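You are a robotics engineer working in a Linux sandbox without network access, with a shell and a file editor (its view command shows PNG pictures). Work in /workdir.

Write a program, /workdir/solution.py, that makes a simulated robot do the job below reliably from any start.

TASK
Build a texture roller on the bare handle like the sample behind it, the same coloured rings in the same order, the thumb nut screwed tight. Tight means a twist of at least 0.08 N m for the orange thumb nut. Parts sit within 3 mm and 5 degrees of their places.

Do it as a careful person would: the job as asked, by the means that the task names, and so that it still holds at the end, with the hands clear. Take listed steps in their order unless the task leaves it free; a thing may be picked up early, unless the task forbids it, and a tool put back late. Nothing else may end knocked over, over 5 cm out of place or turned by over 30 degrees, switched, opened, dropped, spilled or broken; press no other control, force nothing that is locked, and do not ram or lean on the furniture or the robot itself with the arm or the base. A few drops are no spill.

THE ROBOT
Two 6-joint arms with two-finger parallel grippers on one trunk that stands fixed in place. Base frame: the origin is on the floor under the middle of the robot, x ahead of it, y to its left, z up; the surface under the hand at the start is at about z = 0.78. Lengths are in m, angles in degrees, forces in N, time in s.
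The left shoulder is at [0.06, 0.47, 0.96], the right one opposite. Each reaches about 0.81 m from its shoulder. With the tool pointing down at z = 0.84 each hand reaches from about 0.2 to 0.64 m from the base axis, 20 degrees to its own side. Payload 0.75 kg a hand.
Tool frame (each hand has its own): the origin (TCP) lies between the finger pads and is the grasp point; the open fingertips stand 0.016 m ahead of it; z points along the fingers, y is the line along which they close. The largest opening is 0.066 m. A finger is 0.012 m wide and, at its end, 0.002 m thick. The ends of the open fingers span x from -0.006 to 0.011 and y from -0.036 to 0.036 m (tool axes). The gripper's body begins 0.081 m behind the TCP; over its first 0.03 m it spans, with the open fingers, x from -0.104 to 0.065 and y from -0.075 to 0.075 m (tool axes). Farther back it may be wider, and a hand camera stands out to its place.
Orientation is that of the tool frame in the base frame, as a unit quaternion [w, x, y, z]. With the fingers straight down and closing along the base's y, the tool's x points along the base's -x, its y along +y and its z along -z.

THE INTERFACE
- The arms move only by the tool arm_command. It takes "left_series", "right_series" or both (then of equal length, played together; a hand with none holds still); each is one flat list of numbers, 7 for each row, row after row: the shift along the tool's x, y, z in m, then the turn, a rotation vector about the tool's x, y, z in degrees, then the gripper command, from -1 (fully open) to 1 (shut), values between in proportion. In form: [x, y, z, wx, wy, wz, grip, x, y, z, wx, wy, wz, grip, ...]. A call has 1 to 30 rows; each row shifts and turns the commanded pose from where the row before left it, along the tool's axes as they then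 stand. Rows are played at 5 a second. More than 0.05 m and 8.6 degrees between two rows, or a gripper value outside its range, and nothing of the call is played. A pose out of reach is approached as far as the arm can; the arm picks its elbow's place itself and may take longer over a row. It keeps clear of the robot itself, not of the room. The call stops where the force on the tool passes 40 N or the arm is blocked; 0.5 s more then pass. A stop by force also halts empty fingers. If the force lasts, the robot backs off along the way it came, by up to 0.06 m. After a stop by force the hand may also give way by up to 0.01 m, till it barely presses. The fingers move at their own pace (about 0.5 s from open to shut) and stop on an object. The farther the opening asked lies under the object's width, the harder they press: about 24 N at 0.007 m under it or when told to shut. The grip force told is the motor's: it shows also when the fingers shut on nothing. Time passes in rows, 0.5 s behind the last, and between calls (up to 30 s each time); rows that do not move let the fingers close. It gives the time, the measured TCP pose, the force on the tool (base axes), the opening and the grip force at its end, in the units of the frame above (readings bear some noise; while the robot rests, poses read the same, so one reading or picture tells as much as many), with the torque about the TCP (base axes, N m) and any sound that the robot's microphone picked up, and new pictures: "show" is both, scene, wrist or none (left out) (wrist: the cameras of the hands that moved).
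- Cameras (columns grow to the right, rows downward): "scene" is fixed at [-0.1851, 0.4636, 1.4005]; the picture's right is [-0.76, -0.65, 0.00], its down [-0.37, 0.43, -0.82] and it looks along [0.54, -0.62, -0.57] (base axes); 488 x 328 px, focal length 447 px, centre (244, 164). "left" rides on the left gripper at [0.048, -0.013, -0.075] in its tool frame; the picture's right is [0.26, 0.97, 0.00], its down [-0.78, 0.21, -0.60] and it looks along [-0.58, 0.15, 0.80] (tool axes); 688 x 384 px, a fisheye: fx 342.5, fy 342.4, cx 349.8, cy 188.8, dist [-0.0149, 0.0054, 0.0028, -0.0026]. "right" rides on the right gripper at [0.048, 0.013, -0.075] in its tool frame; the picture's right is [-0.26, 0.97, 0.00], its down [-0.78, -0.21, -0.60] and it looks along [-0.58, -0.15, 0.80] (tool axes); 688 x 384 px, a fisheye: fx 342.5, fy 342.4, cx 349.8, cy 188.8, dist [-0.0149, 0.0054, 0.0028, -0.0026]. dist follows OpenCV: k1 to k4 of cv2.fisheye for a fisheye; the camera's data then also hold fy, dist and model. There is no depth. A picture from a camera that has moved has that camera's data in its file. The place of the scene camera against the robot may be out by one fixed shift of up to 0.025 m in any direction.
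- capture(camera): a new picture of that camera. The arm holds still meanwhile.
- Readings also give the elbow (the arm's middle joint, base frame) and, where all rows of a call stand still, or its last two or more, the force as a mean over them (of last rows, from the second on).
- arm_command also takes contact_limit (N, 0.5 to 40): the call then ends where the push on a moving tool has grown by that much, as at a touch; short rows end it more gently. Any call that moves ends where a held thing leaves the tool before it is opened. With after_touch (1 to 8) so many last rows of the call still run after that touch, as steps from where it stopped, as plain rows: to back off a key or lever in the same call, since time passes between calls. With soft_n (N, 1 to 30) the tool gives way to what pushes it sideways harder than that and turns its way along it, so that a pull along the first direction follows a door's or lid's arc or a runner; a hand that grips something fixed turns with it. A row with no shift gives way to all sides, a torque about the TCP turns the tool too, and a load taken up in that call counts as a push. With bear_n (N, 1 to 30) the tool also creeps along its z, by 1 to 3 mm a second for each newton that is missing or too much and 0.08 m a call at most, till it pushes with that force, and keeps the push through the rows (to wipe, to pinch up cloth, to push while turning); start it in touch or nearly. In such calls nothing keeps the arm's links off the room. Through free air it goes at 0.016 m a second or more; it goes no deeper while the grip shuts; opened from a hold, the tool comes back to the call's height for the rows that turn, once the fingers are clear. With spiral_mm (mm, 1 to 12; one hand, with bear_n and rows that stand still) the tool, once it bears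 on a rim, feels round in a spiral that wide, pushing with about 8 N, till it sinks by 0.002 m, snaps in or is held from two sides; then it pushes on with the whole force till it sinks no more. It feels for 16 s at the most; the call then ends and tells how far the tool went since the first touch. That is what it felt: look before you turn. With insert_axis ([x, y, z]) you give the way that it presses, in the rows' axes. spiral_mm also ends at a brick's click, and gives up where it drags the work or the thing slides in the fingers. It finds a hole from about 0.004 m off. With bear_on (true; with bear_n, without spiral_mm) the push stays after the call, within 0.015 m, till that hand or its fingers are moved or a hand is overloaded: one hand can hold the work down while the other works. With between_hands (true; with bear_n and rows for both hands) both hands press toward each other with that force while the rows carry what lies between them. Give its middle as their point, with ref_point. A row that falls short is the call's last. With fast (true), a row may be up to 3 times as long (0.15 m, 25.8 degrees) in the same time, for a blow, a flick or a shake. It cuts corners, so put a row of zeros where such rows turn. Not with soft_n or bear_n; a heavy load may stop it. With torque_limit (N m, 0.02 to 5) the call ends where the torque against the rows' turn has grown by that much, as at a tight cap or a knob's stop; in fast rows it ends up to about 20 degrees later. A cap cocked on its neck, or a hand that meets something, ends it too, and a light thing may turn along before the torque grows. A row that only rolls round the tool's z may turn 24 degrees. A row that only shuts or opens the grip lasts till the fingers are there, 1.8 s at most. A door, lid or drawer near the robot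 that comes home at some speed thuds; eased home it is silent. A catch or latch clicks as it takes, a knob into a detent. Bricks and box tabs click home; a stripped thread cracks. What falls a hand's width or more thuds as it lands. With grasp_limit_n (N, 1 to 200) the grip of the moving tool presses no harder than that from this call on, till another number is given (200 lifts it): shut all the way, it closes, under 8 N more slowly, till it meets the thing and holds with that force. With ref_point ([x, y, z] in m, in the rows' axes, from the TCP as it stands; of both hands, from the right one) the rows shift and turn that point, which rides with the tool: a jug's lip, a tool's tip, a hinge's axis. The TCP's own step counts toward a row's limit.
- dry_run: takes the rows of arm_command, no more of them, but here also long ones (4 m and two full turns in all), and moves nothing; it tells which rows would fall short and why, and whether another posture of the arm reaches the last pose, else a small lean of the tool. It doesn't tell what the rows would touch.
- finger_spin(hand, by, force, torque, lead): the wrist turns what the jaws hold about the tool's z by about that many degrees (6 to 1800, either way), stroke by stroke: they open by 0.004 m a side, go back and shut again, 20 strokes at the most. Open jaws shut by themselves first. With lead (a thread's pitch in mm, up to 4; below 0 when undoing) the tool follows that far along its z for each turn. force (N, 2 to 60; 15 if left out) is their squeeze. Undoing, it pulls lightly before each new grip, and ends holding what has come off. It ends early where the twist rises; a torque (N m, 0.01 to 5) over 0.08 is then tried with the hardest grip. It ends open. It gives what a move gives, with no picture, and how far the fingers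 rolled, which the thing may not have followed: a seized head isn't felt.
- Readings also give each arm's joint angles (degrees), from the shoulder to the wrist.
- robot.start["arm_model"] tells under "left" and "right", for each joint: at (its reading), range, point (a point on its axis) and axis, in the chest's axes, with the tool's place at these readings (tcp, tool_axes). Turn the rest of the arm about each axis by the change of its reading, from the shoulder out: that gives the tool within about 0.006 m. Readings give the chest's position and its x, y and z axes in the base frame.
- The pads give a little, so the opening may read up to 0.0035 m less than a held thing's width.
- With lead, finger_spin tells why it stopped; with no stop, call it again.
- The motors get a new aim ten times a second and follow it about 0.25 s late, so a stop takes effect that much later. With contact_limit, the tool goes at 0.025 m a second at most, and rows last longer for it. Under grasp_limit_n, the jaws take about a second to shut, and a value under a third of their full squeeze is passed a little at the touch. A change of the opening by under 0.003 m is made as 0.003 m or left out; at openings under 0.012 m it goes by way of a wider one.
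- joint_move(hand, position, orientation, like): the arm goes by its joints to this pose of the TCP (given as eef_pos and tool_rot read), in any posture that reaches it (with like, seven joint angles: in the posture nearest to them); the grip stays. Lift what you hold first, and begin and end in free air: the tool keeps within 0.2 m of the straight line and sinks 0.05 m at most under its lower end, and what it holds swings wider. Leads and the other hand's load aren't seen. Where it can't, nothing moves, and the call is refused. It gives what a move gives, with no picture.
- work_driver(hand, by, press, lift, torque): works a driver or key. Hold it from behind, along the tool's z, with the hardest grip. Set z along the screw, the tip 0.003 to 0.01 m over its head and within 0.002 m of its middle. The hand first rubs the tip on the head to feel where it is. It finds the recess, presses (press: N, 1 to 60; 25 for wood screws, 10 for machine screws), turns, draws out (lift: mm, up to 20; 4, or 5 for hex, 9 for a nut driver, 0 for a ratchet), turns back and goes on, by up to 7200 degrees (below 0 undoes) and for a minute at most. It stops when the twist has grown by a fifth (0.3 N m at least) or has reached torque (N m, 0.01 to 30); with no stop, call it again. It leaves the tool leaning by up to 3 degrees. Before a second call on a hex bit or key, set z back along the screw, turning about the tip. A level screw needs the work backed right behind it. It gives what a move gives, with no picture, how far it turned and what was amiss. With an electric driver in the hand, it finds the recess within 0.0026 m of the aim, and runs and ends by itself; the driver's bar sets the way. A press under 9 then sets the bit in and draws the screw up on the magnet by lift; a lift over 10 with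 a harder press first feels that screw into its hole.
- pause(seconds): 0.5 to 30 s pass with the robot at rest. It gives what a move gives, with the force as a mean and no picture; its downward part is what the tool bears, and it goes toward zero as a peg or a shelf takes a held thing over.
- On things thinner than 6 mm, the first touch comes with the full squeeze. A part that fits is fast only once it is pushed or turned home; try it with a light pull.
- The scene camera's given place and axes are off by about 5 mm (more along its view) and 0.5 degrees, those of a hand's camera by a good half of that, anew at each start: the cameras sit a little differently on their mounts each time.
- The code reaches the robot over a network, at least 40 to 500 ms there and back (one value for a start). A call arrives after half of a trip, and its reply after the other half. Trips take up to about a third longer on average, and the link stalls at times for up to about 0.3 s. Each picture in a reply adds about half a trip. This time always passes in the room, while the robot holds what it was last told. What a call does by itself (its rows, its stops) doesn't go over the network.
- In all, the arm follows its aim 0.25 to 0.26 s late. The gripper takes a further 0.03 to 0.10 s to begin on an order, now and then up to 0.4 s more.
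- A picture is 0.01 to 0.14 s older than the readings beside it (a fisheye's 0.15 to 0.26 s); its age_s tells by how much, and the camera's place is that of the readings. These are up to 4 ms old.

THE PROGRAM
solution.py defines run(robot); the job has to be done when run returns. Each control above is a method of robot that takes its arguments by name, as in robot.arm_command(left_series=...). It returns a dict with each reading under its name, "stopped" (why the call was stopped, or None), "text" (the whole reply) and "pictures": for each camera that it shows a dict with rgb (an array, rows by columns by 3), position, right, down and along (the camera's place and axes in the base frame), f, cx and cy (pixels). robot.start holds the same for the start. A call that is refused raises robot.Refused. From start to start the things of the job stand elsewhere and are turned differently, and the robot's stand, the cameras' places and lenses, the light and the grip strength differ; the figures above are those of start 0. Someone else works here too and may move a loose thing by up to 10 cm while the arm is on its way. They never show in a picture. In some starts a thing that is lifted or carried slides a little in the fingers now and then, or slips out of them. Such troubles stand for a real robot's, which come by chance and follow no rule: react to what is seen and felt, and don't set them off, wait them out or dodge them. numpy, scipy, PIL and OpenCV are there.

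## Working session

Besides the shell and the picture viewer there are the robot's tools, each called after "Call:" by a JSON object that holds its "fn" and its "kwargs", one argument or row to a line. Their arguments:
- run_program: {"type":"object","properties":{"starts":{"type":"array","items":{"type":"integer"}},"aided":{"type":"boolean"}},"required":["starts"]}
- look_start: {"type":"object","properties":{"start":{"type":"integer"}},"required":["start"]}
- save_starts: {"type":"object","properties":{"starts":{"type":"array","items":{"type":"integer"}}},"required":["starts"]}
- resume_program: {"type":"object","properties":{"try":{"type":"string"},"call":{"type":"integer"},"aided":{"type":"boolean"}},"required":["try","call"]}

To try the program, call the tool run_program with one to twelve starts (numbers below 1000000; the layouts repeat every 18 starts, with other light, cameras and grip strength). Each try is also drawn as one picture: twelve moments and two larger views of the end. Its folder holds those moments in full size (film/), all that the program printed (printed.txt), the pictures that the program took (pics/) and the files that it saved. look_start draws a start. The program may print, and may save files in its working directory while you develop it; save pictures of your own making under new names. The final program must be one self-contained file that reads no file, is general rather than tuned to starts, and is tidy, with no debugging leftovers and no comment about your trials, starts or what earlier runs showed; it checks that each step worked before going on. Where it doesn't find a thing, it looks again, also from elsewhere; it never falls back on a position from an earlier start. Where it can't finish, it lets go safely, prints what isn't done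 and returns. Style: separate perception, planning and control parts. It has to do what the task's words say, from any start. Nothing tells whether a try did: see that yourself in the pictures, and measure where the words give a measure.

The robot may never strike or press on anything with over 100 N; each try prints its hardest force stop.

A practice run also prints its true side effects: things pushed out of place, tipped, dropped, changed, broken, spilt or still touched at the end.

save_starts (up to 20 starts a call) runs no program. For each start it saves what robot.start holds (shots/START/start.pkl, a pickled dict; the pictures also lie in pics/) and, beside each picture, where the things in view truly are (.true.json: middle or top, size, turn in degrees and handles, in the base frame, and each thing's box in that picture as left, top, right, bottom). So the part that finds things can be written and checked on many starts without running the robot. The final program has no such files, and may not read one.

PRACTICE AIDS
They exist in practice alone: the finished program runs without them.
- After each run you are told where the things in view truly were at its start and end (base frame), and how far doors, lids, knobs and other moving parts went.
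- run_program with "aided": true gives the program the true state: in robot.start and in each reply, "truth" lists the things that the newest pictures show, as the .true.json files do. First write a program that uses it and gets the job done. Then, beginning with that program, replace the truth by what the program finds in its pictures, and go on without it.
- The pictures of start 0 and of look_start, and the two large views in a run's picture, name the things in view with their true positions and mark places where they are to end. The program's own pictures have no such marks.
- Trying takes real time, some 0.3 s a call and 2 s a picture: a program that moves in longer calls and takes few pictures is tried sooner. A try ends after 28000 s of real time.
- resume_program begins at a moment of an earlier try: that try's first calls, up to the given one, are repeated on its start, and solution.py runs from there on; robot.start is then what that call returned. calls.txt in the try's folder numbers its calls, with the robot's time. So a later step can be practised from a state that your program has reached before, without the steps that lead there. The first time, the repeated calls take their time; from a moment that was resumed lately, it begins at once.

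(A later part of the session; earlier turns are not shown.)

View /workdir/v/m.jpg

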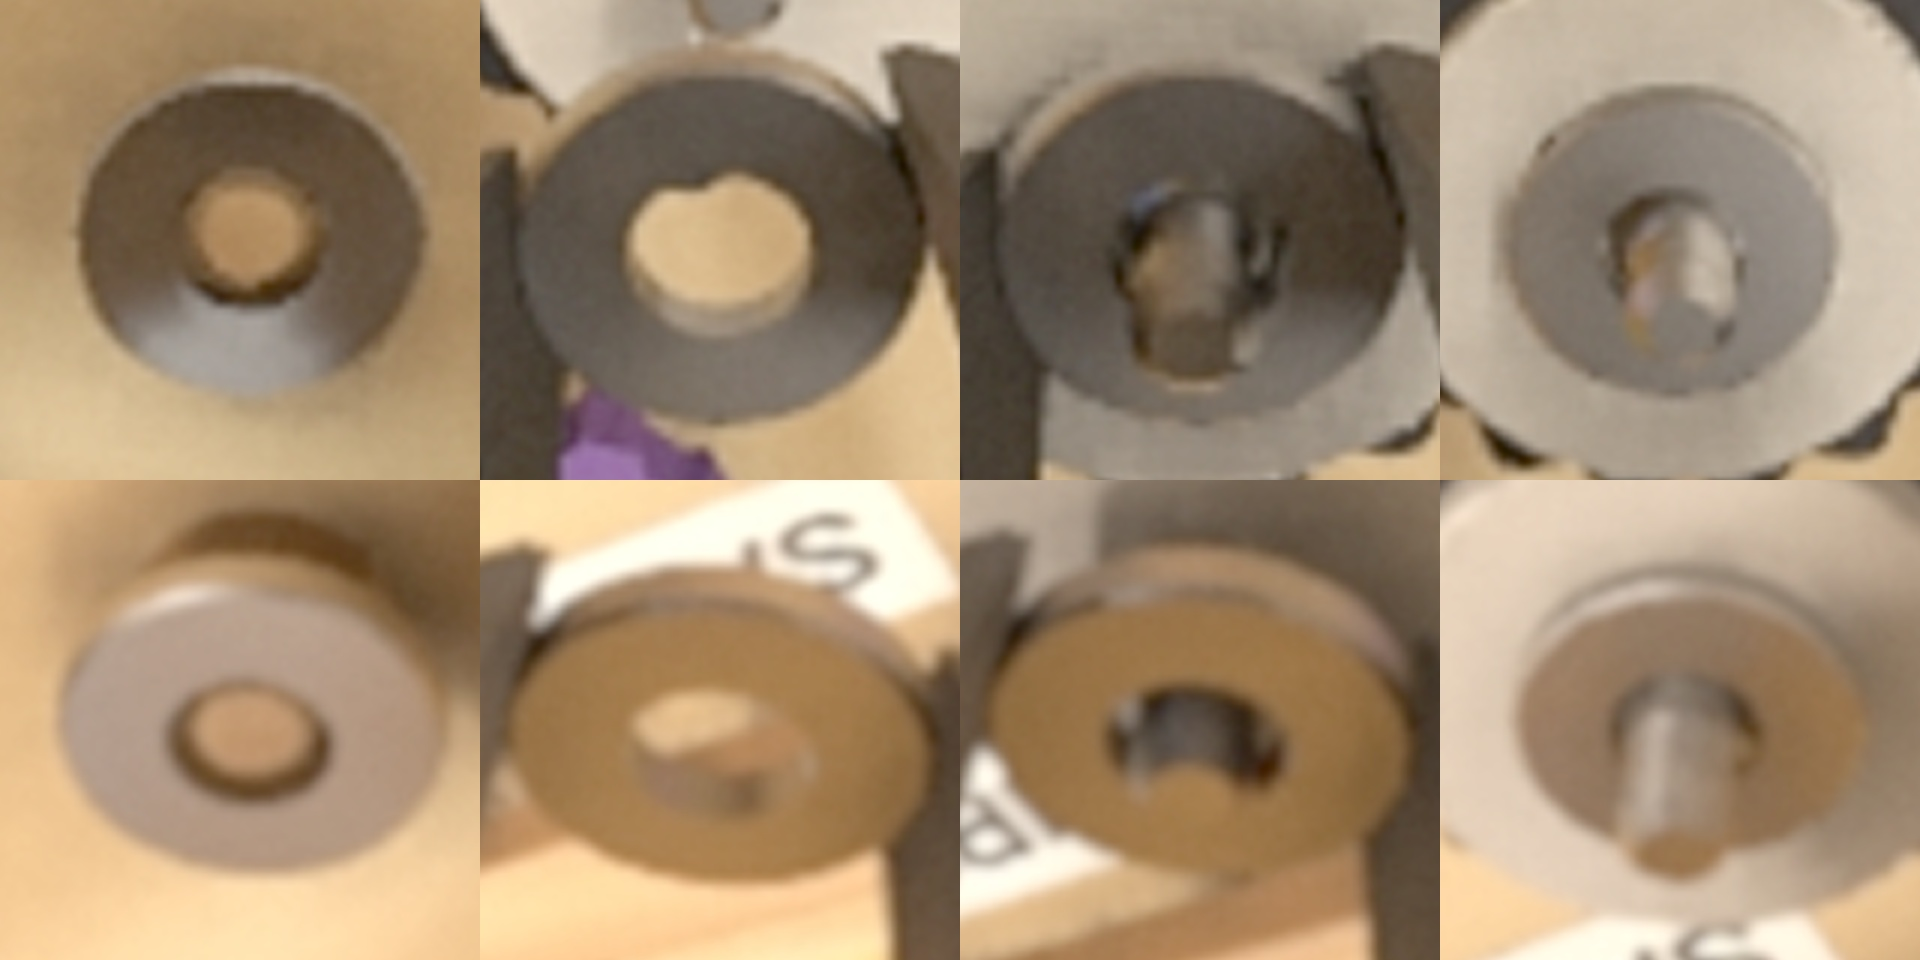

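```bash
cd /workdir && ls && wc -l src/*.py && cat src/1_*.py src/2_*.py
```

```text
__pycache__
an1.py
an10.py
an2.py
an3.py
an4.py
an5.py
an6.py
an7.py
an8.py
an9.py
build.py
cols.pkl
crop.py
dev.py
ed.py
exlib.py
fing.py
hooks.py
kin.py
lg
mont.py
pics
plot.py
poses0.pkl
poses1.pkl
poses2.pkl
rig.py
runs
shots
solution.py
src
src_old
start0
t1.py
t10.py
t11.py
t12.py
t2.py
t3.py
t4.py
t5.py
t6.py
t7.py
t8.py
t9.py
v
vis0.py
zoom.py
  171 src/1_geometry.py
  259 src/2_shapes.py
  473 src/3_perception.py
  286 src/4_finding.py
  238 src/5_planning.py
  112 src/6_control.py
  342 src/7_job.py
 1881 total
"""Builds a texture roller like the sample: core, five rings, end disc, washer and thumb nut.

Perception fits models of the fixture and the parts to the wrist pictures, and learns each
arm's joint errors on the way. Planning chooses hands, grasps, hand-over spots and routes.
Control moves the arms by their readings. The job strings the steps together and checks each.
"""
from functools import cache, cached_property, partial
from itertools import islice, product
from typing import NamedTuple

import cv2
import numpy as np
from scipy.spatial.transform import Rotation

MM = 1e-3
DEG = np.pi / 180
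HANDS = ('left', 'right')
UP = np.array([0.0, 0.0, 1.0])
DOWNWARD = np.diag([-1.0, 1.0, -1.0])


class Trouble(Exception):
    """A step did not work."""


# ----------------------------------------------------------------------------
# Geometry
# ----------------------------------------------------------------------------

def skew(v):
    return np.array([[0, -v[2], v[1]], [v[2], 0, -v[0]], [-v[1], v[0], 0]])


def rotation(vector):
    return cv2.Rodrigues(np.array(vector, float))[0]


def rotation_vector(R):
    return Rotation.from_matrix(R).as_rotvec()


def pose(position=(0, 0, 0), R=None):
    T = np.eye(4)
    T[:3, 3] = position
    if R is not None:
        T[:3, :3] = R
    return T


def upright(x, y, z, yaw=0.0):
    return pose((x, y, z), rotation(UP * yaw))


def hand_pose(position, yaw=0.0, pitch=0.0):
    """The tool pointing down, turned about the vertical, then pitched about its closing line."""
    return pose(position, rotation(UP * yaw) @ DOWNWARD @ rotation((0, pitch, 0)))


def raised(T, height):
    return pose(T[:3, 3] + UP * height, T[:3, :3])


def step_pose(d):
    return pose(d[:3], rotation(d[3:]))


def inverse(T):
    return pose(-T[:3, :3].T @ T[:3, 3], T[:3, :3].T)


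def transform(T, points):
    return np.asarray(points) @ T[:3, :3].T + T[:3, 3]


def difference(T, start):
    """Shift and turn that lead from `start` to `T`, in the axes they are given in."""
    return np.r_[T[:3, 3] - start[:3, 3], rotation_vector(T[:3, :3] @ start[:3, :3].T)]


def displaced(T, d):
    return pose(T[:3, 3] + d[:3], rotation(d[3:]) @ T[:3, :3])


def unit(v):
    return v / (np.linalg.norm(v, axis=-1, keepdims=True) + 1e-12)


def nearest_rotation(M):
    u, _, v = np.linalg.svd(M)
    return u @ v


def heading(T):
    return np.arctan2(T[1, 0], T[0, 0])


def lean(T):
    """Angle between the vertical and the z axis of a pose, whichever way that points."""
    return np.arccos(min(abs(T[2, 2]), 1.0))


def wrap(angle, period=2 * np.pi):
    return (angle + period / 2) % period - period / 2


class Chain:
    """Kinematics of one arm, in the terms of its readings."""

    JOINTS = [0, 1, 3, 4, 5, 6]
    LEAST_BEND = 12 * DEG

    def __init__(self, start, hand):
        model = start['arm_model'][hand]
        chest = np.array(start['chest position'])
        self.hand = hand
        self.home = np.radians(model['at'])[self.JOINTS]
        self.limits = np.radians(model['range'])[self.JOINTS]
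        self.points = np.array(model['point'])[self.JOINTS] + chest
        self.axes = unit(np.array(model['axis'])[self.JOINTS])
        self.tool = pose(np.array(model['tcp']) + chest, nearest_rotation(np.array(model['tool_axes']).T))
        self.shoulder, elbow, wrist = self.points[[1, 2, 4]]
        self.wrist = transform(inverse(self.tool), wrist)
        self.length = np.linalg.norm(elbow - self.shoulder) + np.linalg.norm(wrist - elbow)
        self.roll_sense = np.sign(self.axes[5] @ self.tool[:3, 2])

    def forward(self, q):
        """Tool pose, and each joint's twist (velocity at the origin, then turn) as a column."""
        T = np.eye(4)
        axes, points = np.zeros((6, 3)), np.zeros((6, 3))
        for k, (axis, point, turn) in enumerate(zip(self.axes, self.points, q - self.home)):
            axes[k], points[k] = T[:3, :3] @ axis, transform(T, point)
            R = rotation(axis * turn)
            T = T @ pose(point - R @ point, R)
        return T @ self.tool, np.vstack([np.cross(points, axes).T, axes.T])

    def jacobian(self, q):
        T, twists = self.forward(q)
        return T, np.vstack([twists[:3] - skew(T[:3, 3]) @ twists[3:], twists[3:]])

    def bend(self, T):
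        """How far the elbow is from straight with the tool at `T`."""
        return 2 * np.arccos(min(np.linalg.norm(transform(T, self.wrist) - self.shoulder) / self.length, 1.0))

    def solve(self, T):
        """Joint angles that give the tool pose `T` with the elbow up, or None."""
        if self.bend(T) < self.LEAST_BEND:
            return None
        x, y, _ = transform(T, self.wrist) - self.shoulder
        q = np.array([np.arctan2(y, x) * self.axes[0, 2], 0.5, 1.0, 0.0, 1.5, 0.0])
        q[5] = self.roll_sense * heading(inverse(self.forward(q)[0]) @ T)
        for _ in range(40):
            reached, J = self.jacobian(q)
            error = difference(T, reached)
            if np.abs(error).max() < 1e-5:
                return wrap(q)
            step = np.linalg.solve(J.T @ J + 1e-6 * np.eye(6), J.T @ error)
            q = q + step / max(1.0, np.abs(step).max() / 0.4)
        return None

    def read_pose(self, reading):
        w, x, y, z = reading[self.hand + '_tool_rot']
        return pose(reading[self.hand + '_eef_pos'], Rotation.from_quat([x, y, z, w]).as_matrix())

    def read_joints(self, reading):
        """The joint readings, with their rounding refined by the tool pose read beside them."""
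        q = np.radians(reading[self.hand + '_joint angles'])[self.JOINTS]
        T, J = self.jacobian(q)
        weight = 1 / np.array([1e-4] * 3 + [1.2e-3] * 3)
        A = np.vstack([J * weight[:, None], np.eye(6) / 6e-4])
        b = np.r_[difference(self.read_pose(reading), T) * weight, np.zeros(6)]
        return q + np.linalg.lstsq(A, b, rcond=None)[0]


# ----------------------------------------------------------------------------
# Shapes of the things, each a few prisms along its own z (sizes in mm)
# ----------------------------------------------------------------------------

def circle(diameter, sides=48):
    angles = np.arange(sides) * 2 * np.pi / sides
    return diameter / 2 * np.c_[np.cos(angles), np.sin(angles)]


def rectangle(width, length):
    return np.array([[1, 1], [-1, 1], [-1, -1], [1, -1]]) * [width / 2, length / 2]


def rounded_bar(width, length, head_radius, tail_radius):
    corners = []
    for k, (sx, sy) in enumerate([(1, 1), (-1, 1), (-1, -1), (1, -1)]):
        radius = head_radius if sy > 0 else tail_radius
        angles = (k + np.linspace(0, 1, 6)) * np.pi / 2
        middle = [sx * (width / 2 - radius), sy * (length / 2 - radius)]
        corners.append(middle + radius * np.c_[np.cos(angles), np.sin(angles)])
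    return np.vstack(corners)


def toothed(teeth, profile):
    """An outline that repeats a profile of (fraction of the pitch, radius)."""
    fractions, radii = np.array(profile).T
    angles = (np.arange(teeth)[:, None] + fractions).ravel() * 2 * np.pi / teeth
    return np.tile(radii, teeth)[:, None] * np.c_[np.cos(angles), np.sin(angles)]


class Prism:
    """A solid with an optional hole. It gives points on its edges and tells what it hides."""

    GRID = 0.25 * MM

    def __init__(self, outline, bottom, top, hole=None, at=(0, 0), step=1.0, weight=1.0, walls=True):
        self.outline = (outline + at) * MM
        self.hole = None if hole is None else (hole + at) * MM
        self.bottom, self.top = bottom * MM, top * MM
        self.step, self.weight, self.walls = step * MM, weight, walls
        self.low = np.r_[self.outline.min(0), self.bottom]
        self.high = np.r_[self.outline.max(0), self.top]
        self.solid = self._cross_section() if top - bottom > 1 else None

    def _cross_section(self):
        size = np.ceil((self.high - self.low)[:2] / self.GRID).astype(int) + 1
        section = np.zeros(size[::-1], np.uint8)
        for polygon, value in ((self.outline, 1), (self.hole, 0)):
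            if polygon is not None:
                corners = np.round((polygon - self.low[:2]) / self.GRID * 16).astype(np.int32)
                cv2.fillPoly(section, [corners], value, shift=4)
        return cv2.erode(section, np.ones((3, 3)), borderValue=0).astype(bool)

    def edges(self):
        """Rows of: point, direction, the normals of the two faces, and whether the crease shows."""
        rows = []
        for polygon in [self.outline] + ([] if self.hole is None else [self.hole[::-1]]):
            sides = np.roll(polygon, -1, 0) - polygon
            lengths = np.linalg.norm(sides, axis=1)
            along = np.c_[unit(sides), np.zeros(len(sides))]
            normals = np.cross(along, UP)
            ends = np.cumsum(lengths)
            count = int(ends[-1] / self.step)
            runs = (np.arange(count) + 0.5) * ends[-1] / count
            side = np.searchsorted(ends, runs)
            left = ends[side] - runs
            clear = (lengths[side] < 5 * MM) | (np.minimum(left, lengths[side] - left) > 0.6 * MM)
            side, left = side[clear], left[clear]
            points = polygon[side] + along[side, :2] * (lengths[side] - left)[:, None]
            ones = np.ones((len(side), 1))
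            rows.append(np.c_[points, ones * self.top, along[side], normals[side], ones * UP, ones])
            if self.solid is None or not self.walls:
                continue
            rows.append(np.c_[points, ones * self.bottom, along[side], normals[side], ones * -UP, ones])
            ones = np.ones((len(polygon), 1))
            for z in np.arange(self.bottom + self.step, self.top - 0.4 * self.step, self.step):
                rows.append(np.c_[polygon, ones * z, ones * UP, normals, np.roll(normals, 1, 0),
                                  ones * (len(polygon) == 4)])
        return np.vstack(rows)

    def skin(self):
        """Rows of: a point on the surface away from the edges, and its normal."""
        middle = (self.low + self.high)[:2] / 2
        ring = circle(2, 12) @ rotation(UP * 0.26)[:2, :2]
        reach = np.abs(self.outline - middle).max(0).min()
        inner = 0 if self.hole is None else np.linalg.norm(self.hole - middle, axis=1).max()
        ones = np.ones((len(ring), 1))
        face = middle + ring * (reach * 0.9 + inner) / 2
        wall = middle + ring * reach / (np.abs(ring).max(1, keepdims=True) if len(self.outline) == 4 else 1)
        rows = [np.c_[face, ones * self.top, ones * UP], np.c_[face, ones * self.bottom, ones * -UP]]
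        for share in (0.35, 0.65) if self.top - self.bottom > 8 * MM else ():
            rows.append(np.c_[wall, ones * (self.bottom + share * (self.top - self.bottom)), ring, 0 * ones])
        return np.vstack(rows)

    def hides(self, points, eye):
        """Which of the points, given in this prism's frame, it hides from the eye."""
        hidden = np.zeros(len(points), bool)
        if self.solid is None:
            return hidden
        rays = eye - points + 1e-12
        shrink = np.array([0, 0, 0.3 * MM])
        a, b = (self.low + shrink - points) / rays, (self.high - shrink - points) / rays
        enter, leave = np.maximum(np.minimum(a, b).max(1), 0), np.minimum(np.maximum(a, b).min(1), 1)
        met = np.nonzero(leave > enter)[0]
        t = enter[met, None] + (leave - enter)[met, None] * np.linspace(0.02, 0.98, 12)
        cells = np.round((points[met, None, :2] + t[..., None] * rays[met, None, :2] - self.low[:2]) / self.GRID)
        cells = np.clip(cells.astype(int), 0, np.array(self.solid.shape[::-1]) - 1)
        hidden[met] = self.solid[cells[..., 1], cells[..., 0]].any(1)
        return hidden

    def distances(self, points):
        """How near each of the points comes to the box or cylinder around this prism."""
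        offsets, half = np.abs(points - (self.low + self.high) / 2), (self.high - self.low) / 2
        if len(self.outline) > 24:
            offsets = np.c_[np.hypot(offsets[:, 0], offsets[:, 1]), np.zeros(len(points)), offsets[:, 2]]
        return np.linalg.norm(np.maximum(offsets - half, 0), axis=1)


class Shape:
    def __init__(self, prisms):
        self.prisms = prisms
        edges = [prism.edges() for prism in prisms]
        self.edges = np.vstack(edges)
        self.steps = np.concatenate([np.full(len(e), p.step) for e, p in zip(edges, prisms)])
        self.weights = np.concatenate([np.full(len(e), p.weight) for e, p in zip(edges, prisms)])
        self.ranks = np.random.default_rng(0).permutation(len(self.edges)) / len(self.edges)
        self.skin = np.vstack([prism.skin() for prism in prisms if prism.walls])
        low, high = np.min([p.low for p in prisms], 0), np.max([p.high for p in prisms], 0)
        self.middle, self.radius = (low + high) / 2, np.linalg.norm(high - low) / 2
        self.width, self.height = (high - low)[:2].max(), high[2]
        self.points = self.edges[self.ranks * len(self.edges) < 120, :3]

    def rested(self, R):
        """The pose in which it rests, turned by `R`, on the plane z = 0 with its middle over the origin."""
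        x, y, _ = R @ self.middle
        return pose((-x, -y, -(self.edges[:, :3] @ R[2]).min()), R)


def square_teeth(root, tip):
    return [(0, root), (0.08, tip), (0.29, tip), (0.5, tip), (0.58, root), (0.79, root)]


RING_OUTLINES = {
    'green': toothed(20, square_teeth(21.0, 23.0)),
    'yellow': toothed(12, square_teeth(20.5, 23.0)),
    'purple': toothed(8, square_teeth(20.5, 23.0)),
    'red': toothed(28, [(0, 23.0), (0.5, 21.0)]),
    'black': toothed(16, [(k / 8, 21.7 + 1.25 * np.cos(k * np.pi / 4)) for k in range(8)]),
    'blue': toothed(8, [(k / 8, 20.6 + 2.4 * abs(np.cos(k * np.pi / 8))) for k in range(8)]),
}
RING_SEATS = 22.9 + 12.06 * np.arange(5)
BOARD_SIZE, BOARD_THICKNESS = (240, 540), 9
AXLE_SPOT, SAMPLE_SPOT, LABEL_SPOT, LABEL_SIZE = (-50, 40), (78, 40), (41.9, -45.3), (26.3, 90.4)
PEDESTALS, PEDESTAL_HEIGHT = {(50, -232): 20, (-45, -168): 14}, 8
AXLE_TOP, ROLLER_TOP, NUT_HOME, TABLE_HEIGHT = 102 * MM, 106 * MM, 91.5 * MM, 0.78
SEATS = {'core': 18.5 * MM, 'disc': 83.4 * MM, 'washer': 88.5 * MM, 'nut': 97.3 * MM}


def ring_shapes(colour):
    """A ring as it looks with either face up."""
    outline = RING_OUTLINES[colour]
    return [Shape([Prism(face, 0, 12, rectangle(16.6, 16.6), step=0.8)])
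            for face in (outline, outline[::-1] * [1, -1])]


def bar_prism(x=0.0, y=0.0):
    return Prism(rounded_bar(27.8, 164.5, 7, 13), 0, 13.2, at=(x, y - 67.7), step=2, weight=0.3)


def sample_shape(order):
    """The sample roller above its handle; plain rings stand in while their order is unread."""
    rings = [Prism(RING_OUTLINES[colour], seat, seat + 12, step=0.8) for colour, seat in zip(order, RING_SEATS)]
    return Shape((rings or [Prism(circle(44.5), 23, 83.3)]) + [
        Prism(circle(36), 83.5, 88.5), Prism(circle(26), 92, 105.4)])


def handle_shape():
    return Shape([bar_prism(), Prism(circle(14), 13.2, 18.3), Prism(circle(8), 18.3, 92, weight=0.5),
                  Prism(circle(5.9), 92, 101, step=0.6)])


def label_shape():
    return Shape([Prism(rectangle(*LABEL_SIZE), 0, 0.3, at=LABEL_SPOT)])


def board_shape():
    cleats = []
    for x, y in (AXLE_SPOT, SAMPLE_SPOT):
        cleats += [(rectangle(7.5, 16), (x + side, y + along)) for side in (-18, 18) for along in (-30, -129)]
        cleats += [(rectangle(16, 8), (x, y + along)) for along in (18.9, -154.4)]
    prisms = [Prism(outline, 0, 9.6, at=at, step=1.5, weight=0.5) for outline, at in cleats]
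    prisms += [Prism(circle(width), 0, PEDESTAL_HEIGHT, at=at, weight=0.1) for at, width in PEDESTALS.items()]
    return Shape(prisms + [bar_prism(*SAMPLE_SPOT), Prism(rectangle(*BOARD_SIZE), -0.1, 0, step=4, weight=0.3)])


def floor_height(points, margin=0.0):
    """Height of the board or the table under points of the board's frame."""
    on_board = (np.abs(points[..., :2]) < np.array(BOARD_SIZE) / 2 * MM + margin).all(-1)
    return np.where(on_board, 0.0, -BOARD_THICKNESS * MM)


class Kind(NamedTuple):
    """What is known of a kind of loose part."""
    shapes: list
    colour: str       # None for bare steel, which mirrors what is around it
    crispness: float  # the share of its outline that usually shows as an edge
    square: bool      # whether it has a square hole or shaft, so that its yaw matters
    lying: float      # angle of its axis from the vertical when it has toppled, or None
    width: float      # between the fingers
    waist: float      # height of the place where it is gripped
    bite: float       # how far the fingertips go beyond that place
    let_go: float     # height on the axle from which it slides home by itself

    @property
    def opening(self):
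        return self.width + 18 * MM


KINDS = {colour: Kind(ring_shapes(colour), colour, 0.5, True, 90 * DEG, 46 * MM, 6 * MM, 2.5 * MM, 75 * MM)
         for colour in RING_OUTLINES}
KINDS.update(
    core=Kind([Shape([Prism(circle(36), 0, 4.1, rectangle(8.6, 8.6)),
                      Prism(rectangle(16, 16), 4.1, 61.2),
                      Prism(rectangle(12, 12), 61.2, 65, rectangle(8.6, 8.6), walls=False)])],
              'white', 0.75, True, 100 * DEG, 16 * MM, 48 * MM, 3 * MM, 95 * MM),
    disc=Kind([Shape([Prism(circle(36), 0, 4.9, circle(8.2), step=0.8)])],
              'white', 0.85, False, None, 36 * MM, 2.5 * MM, 3.5 * MM, 95 * MM),
    washer=Kind([Shape([Prism(circle(19.6), 0, 3, circle(8.6), step=0.6)])],
                None, 0.8, False, None, 19.6 * MM, 1.5 * MM, 3.5 * MM, 95 * MM),
    nut=Kind([Shape([Prism(circle(26), 0, 13.6, step=0.8)])],
             'orange', 0.8, False, 90 * DEG, 26 * MM, 6.8 * MM, 3 * MM, 99 * MM))

# The middle of the fingertips' edges in the tool frame.
FINGERTIP = np.array([3.5, 0, 16]) * MM
# One finger as (tool x, distance from the plane of its tip, tool z): straight edges, and convex pieces.
FINGER_EDGES = np.array([[(7.3, 0, 16), (-0.4, 0, 16)], [(-1.9, 0.1, 14), (-13.9, 3.4, -20)],
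                         [(9.1, 3.1, 13.5), (13.45, 12.25, -8)]]) * MM
FINGER_PIECES = [np.array(piece) * MM for piece in (
    [(8.6, 0, 16), (-1.7, 0, 16), (8.6, 2, 16), (-1.7, 2, 16), (-24, 6.2, -48), (21, 28, -45), (19, 6, -45)],
    [(21 + x, u, z - 51) for x, z in circle(16.5, 8) for u in (6.7, 25.2)],
    [(19, 6.7, -55), (19, 25.2, -55), (19, 6.7, -71), (19, 30, -71), (-24, 6.2, -48), (-24, 6.2, -71)])]


def finger_points(points, side, opening):
    return (points + [0, opening / 2, 0]) * [1, side, 1]


@cache
def gripper_points(opening):
    """Points on the fingers, and points on the body, the camera and the wrist, in the tool frame."""
    tips, roots = FINGER_PIECES[0][:4], FINGER_PIECES[0][4:]
    finger = [tip + share * (root - tip) for tip, root, share in product(tips, roots, (0, 0.08, 0.17, 0.3, 0.5, 0.75))]
    finger = np.vstack([finger] + FINGER_PIECES[1:])
    body = list(product(np.linspace(-104, 65, 10), np.linspace(-75, 75, 9), (-81, -111)))
    body += product((30, 55, 80), (-30, 0, 30), (-60, -95))
    body += [(x, y, z) for (x, y), z in product(circle(110, 12), (-150, -190, -230))]
    return np.vstack([finger_points(finger, side, opening) for side in (-1, 1)]), np.array(body) * MM
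```

```bash
cd /workdir && cat src/3_*.py
```

```text
# ----------------------------------------------------------------------------
# Perception: pictures
# ----------------------------------------------------------------------------

COLOURS = {'wood': (210, 163, 104), 'white': (235, 228, 212), 'orange': (232, 123, 36), 'black': (44, 39, 33),
           'red': (190, 52, 34), 'yellow': (205, 162, 20), 'green': (62, 125, 60), 'blue': (48, 57, 122),
           'purple': (117, 67, 126)}


def tint_and_level(rgb):
    """Hue and saturation as a point of the plane, and the logarithm of the brightness."""
    rgb = np.asarray(rgb, np.float32)
    hsv = cv2.cvtColor(rgb.reshape(1, -1, 3), cv2.COLOR_RGB2HSV).reshape(rgb.shape)
    return hsv[..., 1] * np.exp(1j * DEG * hsv[..., 0]), np.log(hsv[..., 2] + 5)


def peaks(scores, least, spacing, count):
    """The cells of the highest scores, no two of them near each other in the last two axes."""
    scores, found = scores.copy(), []
    while len(found) < count and scores.max() > least:
        found.append(np.unravel_index(scores.argmax(), scores.shape))
        row, column = found[-1][-2:]
        scores[..., max(row - spacing, 0):row + spacing, max(column - spacing, 0):column + spacing] = 0
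    return found


def stands_out(plan, inside, around):
    """How much fuller a plan is under one mask than under another, for every place of the masks."""
    kernel = inside / inside.sum() - around / around.sum()
    return cv2.filter2D(plan, -1, kernel.astype(np.float32), borderType=cv2.BORDER_CONSTANT)


class Picture:
    """One picture of a hand's fisheye camera."""

    def __init__(self, data):
        self.rgb = np.asarray(data['rgb'], np.float32)
        self.focal = np.array([data['f'], data['fy']])
        self.centre = np.array([data['cx'], data['cy']])
        self.bend = np.r_[np.asarray(data['dist'])[::-1], 1.0]
        self.soft = cv2.GaussianBlur(self.rgb, (0, 0), 0.6)
        rows, columns = self.rgb.shape[:2]
        u, v = np.meshgrid(np.arange(columns), np.arange(rows))
        self.clear = np.hypot(u - self.centre[0], v - self.centre[1]) < 0.98 * self.focal[0]
        self.clear[:3] = self.clear[-3:] = self.clear[:, :3] = self.clear[:, -3:] = False
        self._fields = {}

    def project(self, points):
        radius = np.hypot(points[..., 0], points[..., 1]) + 1e-12
        angle = np.minimum(np.arctan2(radius, points[..., 2]), 1.5)
        scale = angle * np.polyval(self.bend, angle ** 2) / radius
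        return points[..., :2] * scale[..., None] * self.focal + self.centre

    @staticmethod
    def read(image, pixels):
        cells = np.clip(np.round(pixels).astype(int), 0, np.array(image.shape[1::-1]) - 1)
        return image[cells[..., 1], cells[..., 0]]

    def shows(self, pixels):
        return self.read(self.clear, pixels)

    @cached_property
    def balanced(self):
        """The picture with its brightness and colour cast evened out by the wood that it shows."""
        tint, level = tint_and_level(self.soft)
        wood = self.clear & (np.abs(tint - tint_and_level(COLOURS['wood'])[0]) < 0.17) & (level > np.log(60))
        return self.soft * (COLOURS['wood'] / np.median(self.soft[wood], 0)) if wood.sum() > 2000 else self.soft

    def likeness(self, pixels, colour):
        """From 0 to 1, and over a half where no other of COLOURS is nearer. None stands for all but wood."""
        if colour is None:
            return 1 - self.likeness(pixels, 'wood')
        tint, level = tint_and_level(self.read(self.balanced, pixels))
        tints, levels = tint_and_level(list(COLOURS.values()))
        too_far = np.maximum(np.abs(level[..., None] - levels + 0.2) - 0.65, 0)
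        distances = np.hypot(np.abs(tint[..., None] - tints), 0.6 * too_far) + 1e-3
        index = list(COLOURS).index(colour)
        other = np.delete(distances, index, -1).min(-1)
        return other / (other + distances[..., index])

    @staticmethod
    def sample(image, pixels):
        grid = pixels.astype(np.float32)
        return cv2.remap(image, grid[..., 0], grid[..., 1], cv2.INTER_LINEAR, borderMode=cv2.BORDER_REPLICATE)

    def cover(self, points):
        """Leave out the convex area around some points given in the camera's frame."""
        between = (points[:, None] + points[None]).reshape(-1, 3) / 2
        hull = cv2.convexHull(np.round(self.project(between)).astype(np.int32))
        area = np.zeros(self.clear.shape, np.uint8)
        cv2.fillConvexPoly(area, hull, 1)
        cv2.polylines(area, [hull], True, 1, 6)
        self.clear &= area == 0

    def edge_field(self, blur):
        """Direction of the local edge as (cos, sin) of its doubled angle, shorter where it is faint."""
        if blur not in self._fields:
            level = np.log(cv2.GaussianBlur(self.rgb, (0, 0), blur) + 25)
            gx, gy = (cv2.Sobel(level, cv2.CV_32F, *order, scale=1 / 8) for order in ((1, 0), (0, 1)))
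            xx, yy, xy = (gx * gx).sum(2), (gy * gy).sum(2), (gx * gy).sum(2)
            total = xx + yy + (0.05 / (0.5 + blur)) ** 2
            self._fields[blur] = np.dstack([(xx - yy) / total, 2 * xy / total])
        return self._fields[blur]

    def match(self, pixels, normals, weights, reach, blur):
        """How well edge points agree with the picture, for every shift up to `reach` pixels."""
        stride = 1 if blur < 1.5 else 2
        shifts = np.arange(-(reach // stride), reach // stride + 1) * stride
        margin = reach + 1
        field = cv2.copyMakeBorder(self.edge_field(blur) * self.clear[..., None], *[margin] * 4, cv2.BORDER_CONSTANT)
        doubled = np.c_[normals[:, 0] ** 2 - normals[:, 1] ** 2, 2 * normals[:, 0] * normals[:, 1]]
        doubled = (doubled * (weights / weights.sum())[:, None]).astype(np.float32)
        scores = np.zeros((len(shifts), len(shifts)), np.float32)
        for (u, v), direction in zip(np.round(pixels).astype(int) + margin + shifts[0], doubled):
            scores += field[v:v + shifts[-1] * 2 + 1:stride, u:u + shifts[-1] * 2 + 1:stride] @ direction
        return scores, np.dstack(np.meshgrid(shifts, shifts)).astype(float)

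    def nearest_edges(self, pixels, normals, reach):
        """Distance along each normal to the edge that suits best, and how distinct that edge is (0 to 1)."""
        runs = np.arange(-reach - 1, reach + 1.01, 0.5)
        line = pixels[:, None] + runs[:, None] * normals[:, None]
        sideways = 0.7 * normals[:, None, ::-1] * [-1, 1]
        profile = sum(self.sample(self.soft, line + k * sideways) for k in (-1, 0, 1)) / 3
        slope = np.linalg.norm(profile[:, 2:] - profile[:, :-2], axis=2)
        contrast = slope / (profile[:, 1:-1].mean(2) + 25)
        distinct = (contrast ** 2 / (contrast ** 2 + 0.08 ** 2))[:, 1:-1]
        peak = (slope[:, 1:-1] >= slope[:, :-2]) & (slope[:, 1:-1] > slope[:, 2:])
        merit = peak * distinct * np.exp(-0.5 * (runs[2:-2] / (0.8 * reach)) ** 2)
        best, each = merit.argmax(1), np.arange(len(pixels))
        before, top, after = (slope[each, best + k] for k in range(3))
        fine = 0.25 * (before - after) / np.minimum(before - 2 * top + after, -1e-6)
        found = peak[each, best]
        return (runs[best + 2] + fine) * found, distinct[each, best] * found


# ----------------------------------------------------------------------------
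# Perception: the frames of the scene and their joint estimate
# ----------------------------------------------------------------------------

def spread(sideways, vertical, tilt, yaw):
    """Standard deviations of a pose, from mm and degrees."""
    return np.array([sideways * MM] * 2 + [vertical * MM] + [tilt * DEG] * 2 + [yaw * DEG])


class Frame:
    """A pose under a parent frame; six numbers of the scene's state correct it."""

    def __init__(self, scene, name, shape=None):
        self.scene, self.name, self.shape = scene, name, shape
        self.slot = scene.allocate(6)
        self.parent = self.local = None

    @property
    def known(self):
        return self.local is not None

    def put(self, parent, local, deviation):
        self.parent, self.local = parent, local
        self.scene.reset(self.slot, np.full(6, 1e-6))
        self.loosen(deviation)

    def loosen(self, deviation):
        """Allow for a movement with these standard deviations along the parent's axes."""
        axes = np.kron(np.eye(2), self.local[:3, :3])
        self.scene.cov[self.slot, self.slot] += axes.T @ np.diag(deviation ** 2) @ axes

    def forget(self):
        self.parent = self.local = None

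    def within(self, other):
        return inverse(other.pose) @ self.pose

    @property
    def relative(self):
        return self.local @ step_pose(self.scene.state[self.slot])

    @property
    def pose(self):
        return self.relative if self.parent is None else self.parent.pose @ self.relative

    def jacobian(self):
        """The frame's twist in the world for a change of each number of the state."""
        J = np.zeros((6, len(self.scene.state))) if self.parent is None else self.parent.jacobian()
        T = self.pose
        J[:3, self.slot] = np.c_[T[:3, :3], skew(T[:3, 3]) @ T[:3, :3]]
        J[3:, self.slot] = np.c_[np.zeros((3, 3)), T[:3, :3]]
        return J


class ToolFrame:
    """Where a hand truly is: its joint readings, plus an offset and some play in each joint."""

    OFFSET = np.array([2.5, 2.5, 2.5, 4, 4, 4]) * DEG
    PLAY = np.array([0.15, 0.12, 0.12, 0.25, 0.2, 0.25]) * DEG
    DRIFT = 0.1 * DEG

    def __init__(self, scene, chain, reading):
        self.scene, self.chain, self.hand = scene, chain, chain.hand
        self.parent = Frame(scene, 'stand')
        self.parent.put(None, np.eye(4), spread(3, 8, 0.4, 0.1))
        self.offset, self.play = scene.allocate(6), scene.allocate(6)
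        scene.reset(self.offset, self.OFFSET)
        scene.reset(self.play, self.PLAY)
        self.joints = chain.read_joints(reading)
        self._solved = None, None
        self.follow(reading)

    def follow(self, reading):
        """Take over new readings; the farther a joint has turned, the less its former play tells."""
        self.read_pose, self.opening = self.chain.read_pose(reading), reading[self.hand + '_grip_width']
        self.twist = -self.read_pose[:3, 2] @ reading[self.hand + '_moment']
        joints = self.chain.read_joints(reading)
        turned = np.abs(joints - self.joints)
        self.joints = joints
        kept = np.exp(-(turned + 0.1 * turned.max()) / (1.0 * DEG))
        scene = self.scene
        scene.state[self.play] *= kept
        scene.cov[self.play] *= kept[:, None]
        scene.cov[:, self.play] *= kept
        scene.cov[self.play, self.play] += np.diag(self.PLAY ** 2 * (1 - kept ** 2))
        scene.cov[self.offset, self.offset] += np.eye(6) * self.DRIFT ** 2 * turned[:5].max()

    @property
    def error(self):
        return self.scene.state[self.offset] + self.scene.state[self.play]

    def _forward(self):
        q = self.joints + self.error
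        if not np.array_equal(q, self._solved[0]):
            self._solved = q, self.chain.forward(q)
        return self._solved[1]

    @property
    def pose(self):
        return self.parent.pose @ self._forward()[0]

    def jacobian(self):
        J = self.parent.jacobian()
        J[:, self.offset] = J[:, self.play] = self._forward()[1]
        return J

    def bend(self, T):
        return self.chain.bend(inverse(self.parent.pose) @ T)

    def posture(self, T):
        """The joint readings at which the tool is truly at `T`, or None."""
        q = self.chain.solve(inverse(self.parent.pose) @ T)
        return None if q is None else q - self.error


class Scene:
    """A Kalman filter over both arms' errors and the poses of all things."""

    def __init__(self):
        self.state, self.cov = np.zeros(0), np.zeros((0, 0))
        self.things = []

    def allocate(self, count):
        start = len(self.state)
        self.state, self.cov = np.r_[self.state, np.zeros(count)], np.pad(self.cov, (0, count))
        self.reset(slice(start, start + count), np.ones(count))
        return slice(start, start + count)

    def reset(self, slot, deviation):
        self.state[slot] = self.cov[slot] = self.cov[:, slot] = 0
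        self.cov[slot, slot] = np.diag(deviation ** 2)

    def save(self):
        return self.state.copy(), self.cov.copy()

    def restore(self, saved):
        self.state, self.cov = (array.copy() for array in saved)

    def add(self, thing):
        self.things.append(thing)
        return thing

    def solids(self):
        return [thing for thing in self.things if thing.known]


# ----------------------------------------------------------------------------
# Perception: fitting the scene to a picture
# ----------------------------------------------------------------------------

class Outline:
    """The edge points of one thing that a camera should see."""

    def __init__(self, view, thing, spacing=2.5):
        self.view, self.thing = view, thing
        shape, T = thing.shape, inverse(view.camera.pose) @ thing.pose
        rays = inverse(T)[:3, 3] - shape.edges[:, :3]
        distances = np.linalg.norm(rays, axis=1)
        first, second = ((shape.edges[:, k:k + 3] * rays).sum(1) > 0 for k in (6, 9))
        drawn = (first != second) | (first & (shape.edges[:, 12] > 0))
        lengths = np.linalg.norm(np.cross(shape.edges[:, 3:6], rays), axis=1) * shape.steps / distances ** 2
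        chosen = np.nonzero(drawn & (shape.ranks < lengths * view.picture.focal[0] / spacing))[0]
        chosen = chosen[view.sees(transform(thing.pose, shape.edges[chosen, :3]))]
        self.points, self.directions = shape.edges[chosen, :3], shape.edges[chosen, 3:6]
        self.weights = shape.weights[chosen] * np.where(first == second, 0.6, 1.0)[chosen]

    def __len__(self):
        return len(self.points)

    def project(self):
        """Pixels, edge normals, and each pixel's motion for a twist of the thing against the camera."""
        picture, camera, T = self.view.picture, self.view.camera.pose, self.thing.pose
        world = transform(T, self.points)
        seen = transform(inverse(camera), world)
        pixels = picture.project(seen)
        slopes = np.stack([(picture.project(seen + 1e-5 * axis) - pixels) / 1e-5 for axis in camera[:3, :3]], -1)
        tangents = unit(np.einsum('nij,nj->ni', slopes, self.directions @ T[:3, :3].T))
        motion = np.concatenate([slopes, np.cross(world[:, None], slopes)], -1)
        return pixels, tangents[:, ::-1] * [-1, 1], motion

    def coupling(self):
        return self.thing.jacobian() - self.view.camera.jacobian()

    def agreement(self):
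        """The share of the outline that lies on an edge of the picture, from about 0 to 1."""
        pixels, normals, _ = self.project()
        field = self.view.picture.sample(self.view.picture.edge_field(0.8), pixels[None])[0]
        along = field[:, 0] * (normals[:, 0] ** 2 - normals[:, 1] ** 2) + field[:, 1] * 2 * normals.prod(1)
        return float(np.average(along, weights=self.weights))

    def play(self, cov):
        """How the outline as a whole moves with the state, and the covariance of its place in pixels."""
        H = self.project()[2].mean(0) @ self.coupling()
        return H, H @ cov @ H.T + 2.0 * np.eye(2)

    def slide(self, play, limit=90):
        """The shift in pixels at which it fits best: how far the fit exceeds chance, the shift, its covariance."""
        picture = self.view.picture
        pixels, normals, _ = self.project()
        inside = np.nonzero(picture.shows(pixels))[0]
        if len(inside) < View.FEWEST_POINTS:
            return -1.0, None, None
        reach = int(min(3 + 3.5 * np.sqrt(np.linalg.eigvalsh(play)[1]), limit))
        some = inside[::1 + len(inside) // 200]
        scores, shifts = picture.match(pixels[some], normals[some], self.weights[some], reach, 1.2 if reach < 25 else 2.0)
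        merit = scores - 0.01 * np.einsum('...i,ij,...j', shifts, np.linalg.inv(play), shifts)
        best = np.unravel_index(merit.argmax(), merit.shape)
        rivals = shifts[merit > merit[best] - 0.05] - shifts[best]
        chance = 0.22 + 1.0 / np.sqrt(self.weights[inside].sum())
        return merit[best] - chance, shifts[best], rivals.T @ rivals / len(rivals) * 2 + np.eye(2)


class FingerOutline(Outline):
    """The straight edges of one open finger."""

    def __init__(self, view, tool, side, opening):
        self.view, self.thing = view, tool
        points, directions = [], []
        for start, end in finger_points(FINGER_EDGES, side, opening):
            count = 12 + int(np.linalg.norm(end - start) / (1.5 * MM))
            points.append(np.linspace(start, end, count))
            directions.append(np.tile(unit(end - start), (count, 1)))
        self.points, self.directions = np.vstack(points), np.vstack(directions)
        self.weights = np.ones(len(self.points))


class View:
    """One picture together with the camera that took it."""

    FEWEST_POINTS = 14

    def __init__(self, scene, camera, picture):
        self.scene, self.camera, self.picture = scene, camera, picture

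    def pixels(self, world):
        return self.picture.project(transform(inverse(self.camera.pose), world))

    def sees(self, world):
        """Which points of the world are in the picture and not hidden."""
        camera = self.camera.pose
        visible = ((world - camera[:3, 3]) @ camera[:3, 2] > 0.01) & self.picture.shows(self.pixels(world))
        for other in self.scene.solids():
            into = inverse(other.pose)
            eye = transform(into, camera[:3, 3])
            rays = unit(transform(into, world) - eye)
            near = np.linalg.norm(np.cross(rays, other.shape.middle - eye), axis=1) < other.shape.radius
            for prism in other.shape.prisms:
                tried = np.nonzero(visible & near)[0]
                if len(tried):
                    visible[tried] = ~prism.hides(transform(into, world[tried]), eye)
        return visible

    def outlines(self, things):
        found = (Outline(self, thing) for thing in things)
        return [outline for outline in found if len(outline) >= self.FEWEST_POINTS]

    def agreement(self, things):
        outlines = self.outlines(things)
        weights = [outline.weights.sum() for outline in outlines]
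        return np.average([outline.agreement() for outline in outlines], weights=weights) if outlines else 0.0

    def colour_likeness(self, thing):
        """How much a thing's visible surface looks like its colour; None if too little of it shows."""
        T, skin = thing.pose, thing.shape.skin
        world = transform(T, skin[:, :3])
        facing = (unit(self.camera.pose[:3, 3] - world) * (skin[:, 3:] @ T[:3, :3].T)).sum(1) > 0.25
        world = world[facing & self.sees(world)]
        return self.picture.likeness(self.pixels(world), thing.kind.colour).mean() if len(world) > 3 else None

    def plan_of(self, colour, world):
        """The likeness to a colour over a grid of points of the world; it is low where they don't show."""
        plan = self.picture.likeness(self.pixels(world), colour).astype(np.float32)
        high = plan > 0.3
        plan[high] = np.where(self.sees(world[high]), plan[high], 0.2)
        return plan

    def hide_fingers(self, opening):
        into = inverse(self.camera.relative)
        for side in (-1, 1):
            for piece in FINGER_PIECES:
                self.picture.cover(transform(into, finger_points(piece, side, opening)))

    def fit_fingers(self, opening):
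        """Find how the camera sits on its mount from where the empty fingers show."""
        prior = self.scene.state.copy()
        outlines = [FingerOutline(self, self.camera.parent, side, opening) for side in (-1, 1)]
        self.align(outlines)
        cov = self.refine(outlines, prior, (6, 4, 3, 2, 2))
        if min(outline.agreement() for outline in outlines) < 0.7:
            self.scene.state = prior
            return False
        self.scene.cov = cov
        return True

    def fit(self, things, limit=90, reaches=(4, 3, 3)):
        """Correct the scene so that the outlines of the things lie on the picture's edges."""
        prior = self.scene.state.copy()
        self.align(self.outlines(things), limit)
        if np.abs(self.scene.state - prior).max() > 0.02:
            self.align(self.outlines(things), limit)
        self.refine(self.outlines(things), prior, reaches)
        self.scene.cov = self.refine(self.outlines(things), prior, (2, 2, 1.5))

    def align(self, outlines, limit=90):
        """Coarse step: slide each outline over the picture as a whole, the surest thing first."""
        scene = self.scene
        cov = scene.cov.copy()
        waiting = list(outlines)
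        while waiting:
            outline, H, play = max(((outline, *outline.play(cov)) for outline in waiting),
                                   key=lambda each: min(each[0].weights.sum(), 120) / np.trace(each[2]) ** 0.25)
            waiting.remove(outline)
            merit, shift, noise = outline.slide(play, limit)
            if merit > 0:
                gain = cov @ H.T @ np.linalg.inv(H @ cov @ H.T + noise)
                scene.state += gain @ shift
                cov -= gain @ H @ cov

    def refine(self, outlines, prior, reaches):
        """Fine step: draw each edge point to the nearest edge. Returns the covariance that results."""
        scene = self.scene
        information = np.linalg.inv(scene.cov)
        for reach in reaches:
            A, b = information.copy(), information @ (prior - scene.state)
            for outline in outlines:
                pixels, normals, motion = outline.project()
                misses, distinct = self.picture.nearest_edges(pixels, normals, reach)
                weights = outline.weights * distinct / (1 + (misses / (0.25 * reach)) ** 2)
                weights /= 0.8 ** 2 * (1 + weights.sum() / 300)
                rows = np.einsum('ni,nij->nj', normals, motion)
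                coupling = outline.coupling()
                A += coupling.T @ (rows.T * weights) @ rows @ coupling
                b += coupling.T @ (rows.T @ (weights * misses))
            scene.state += np.linalg.solve(A, b)
        cov = np.linalg.inv(A)
        return (cov + cov.T) / 2
```

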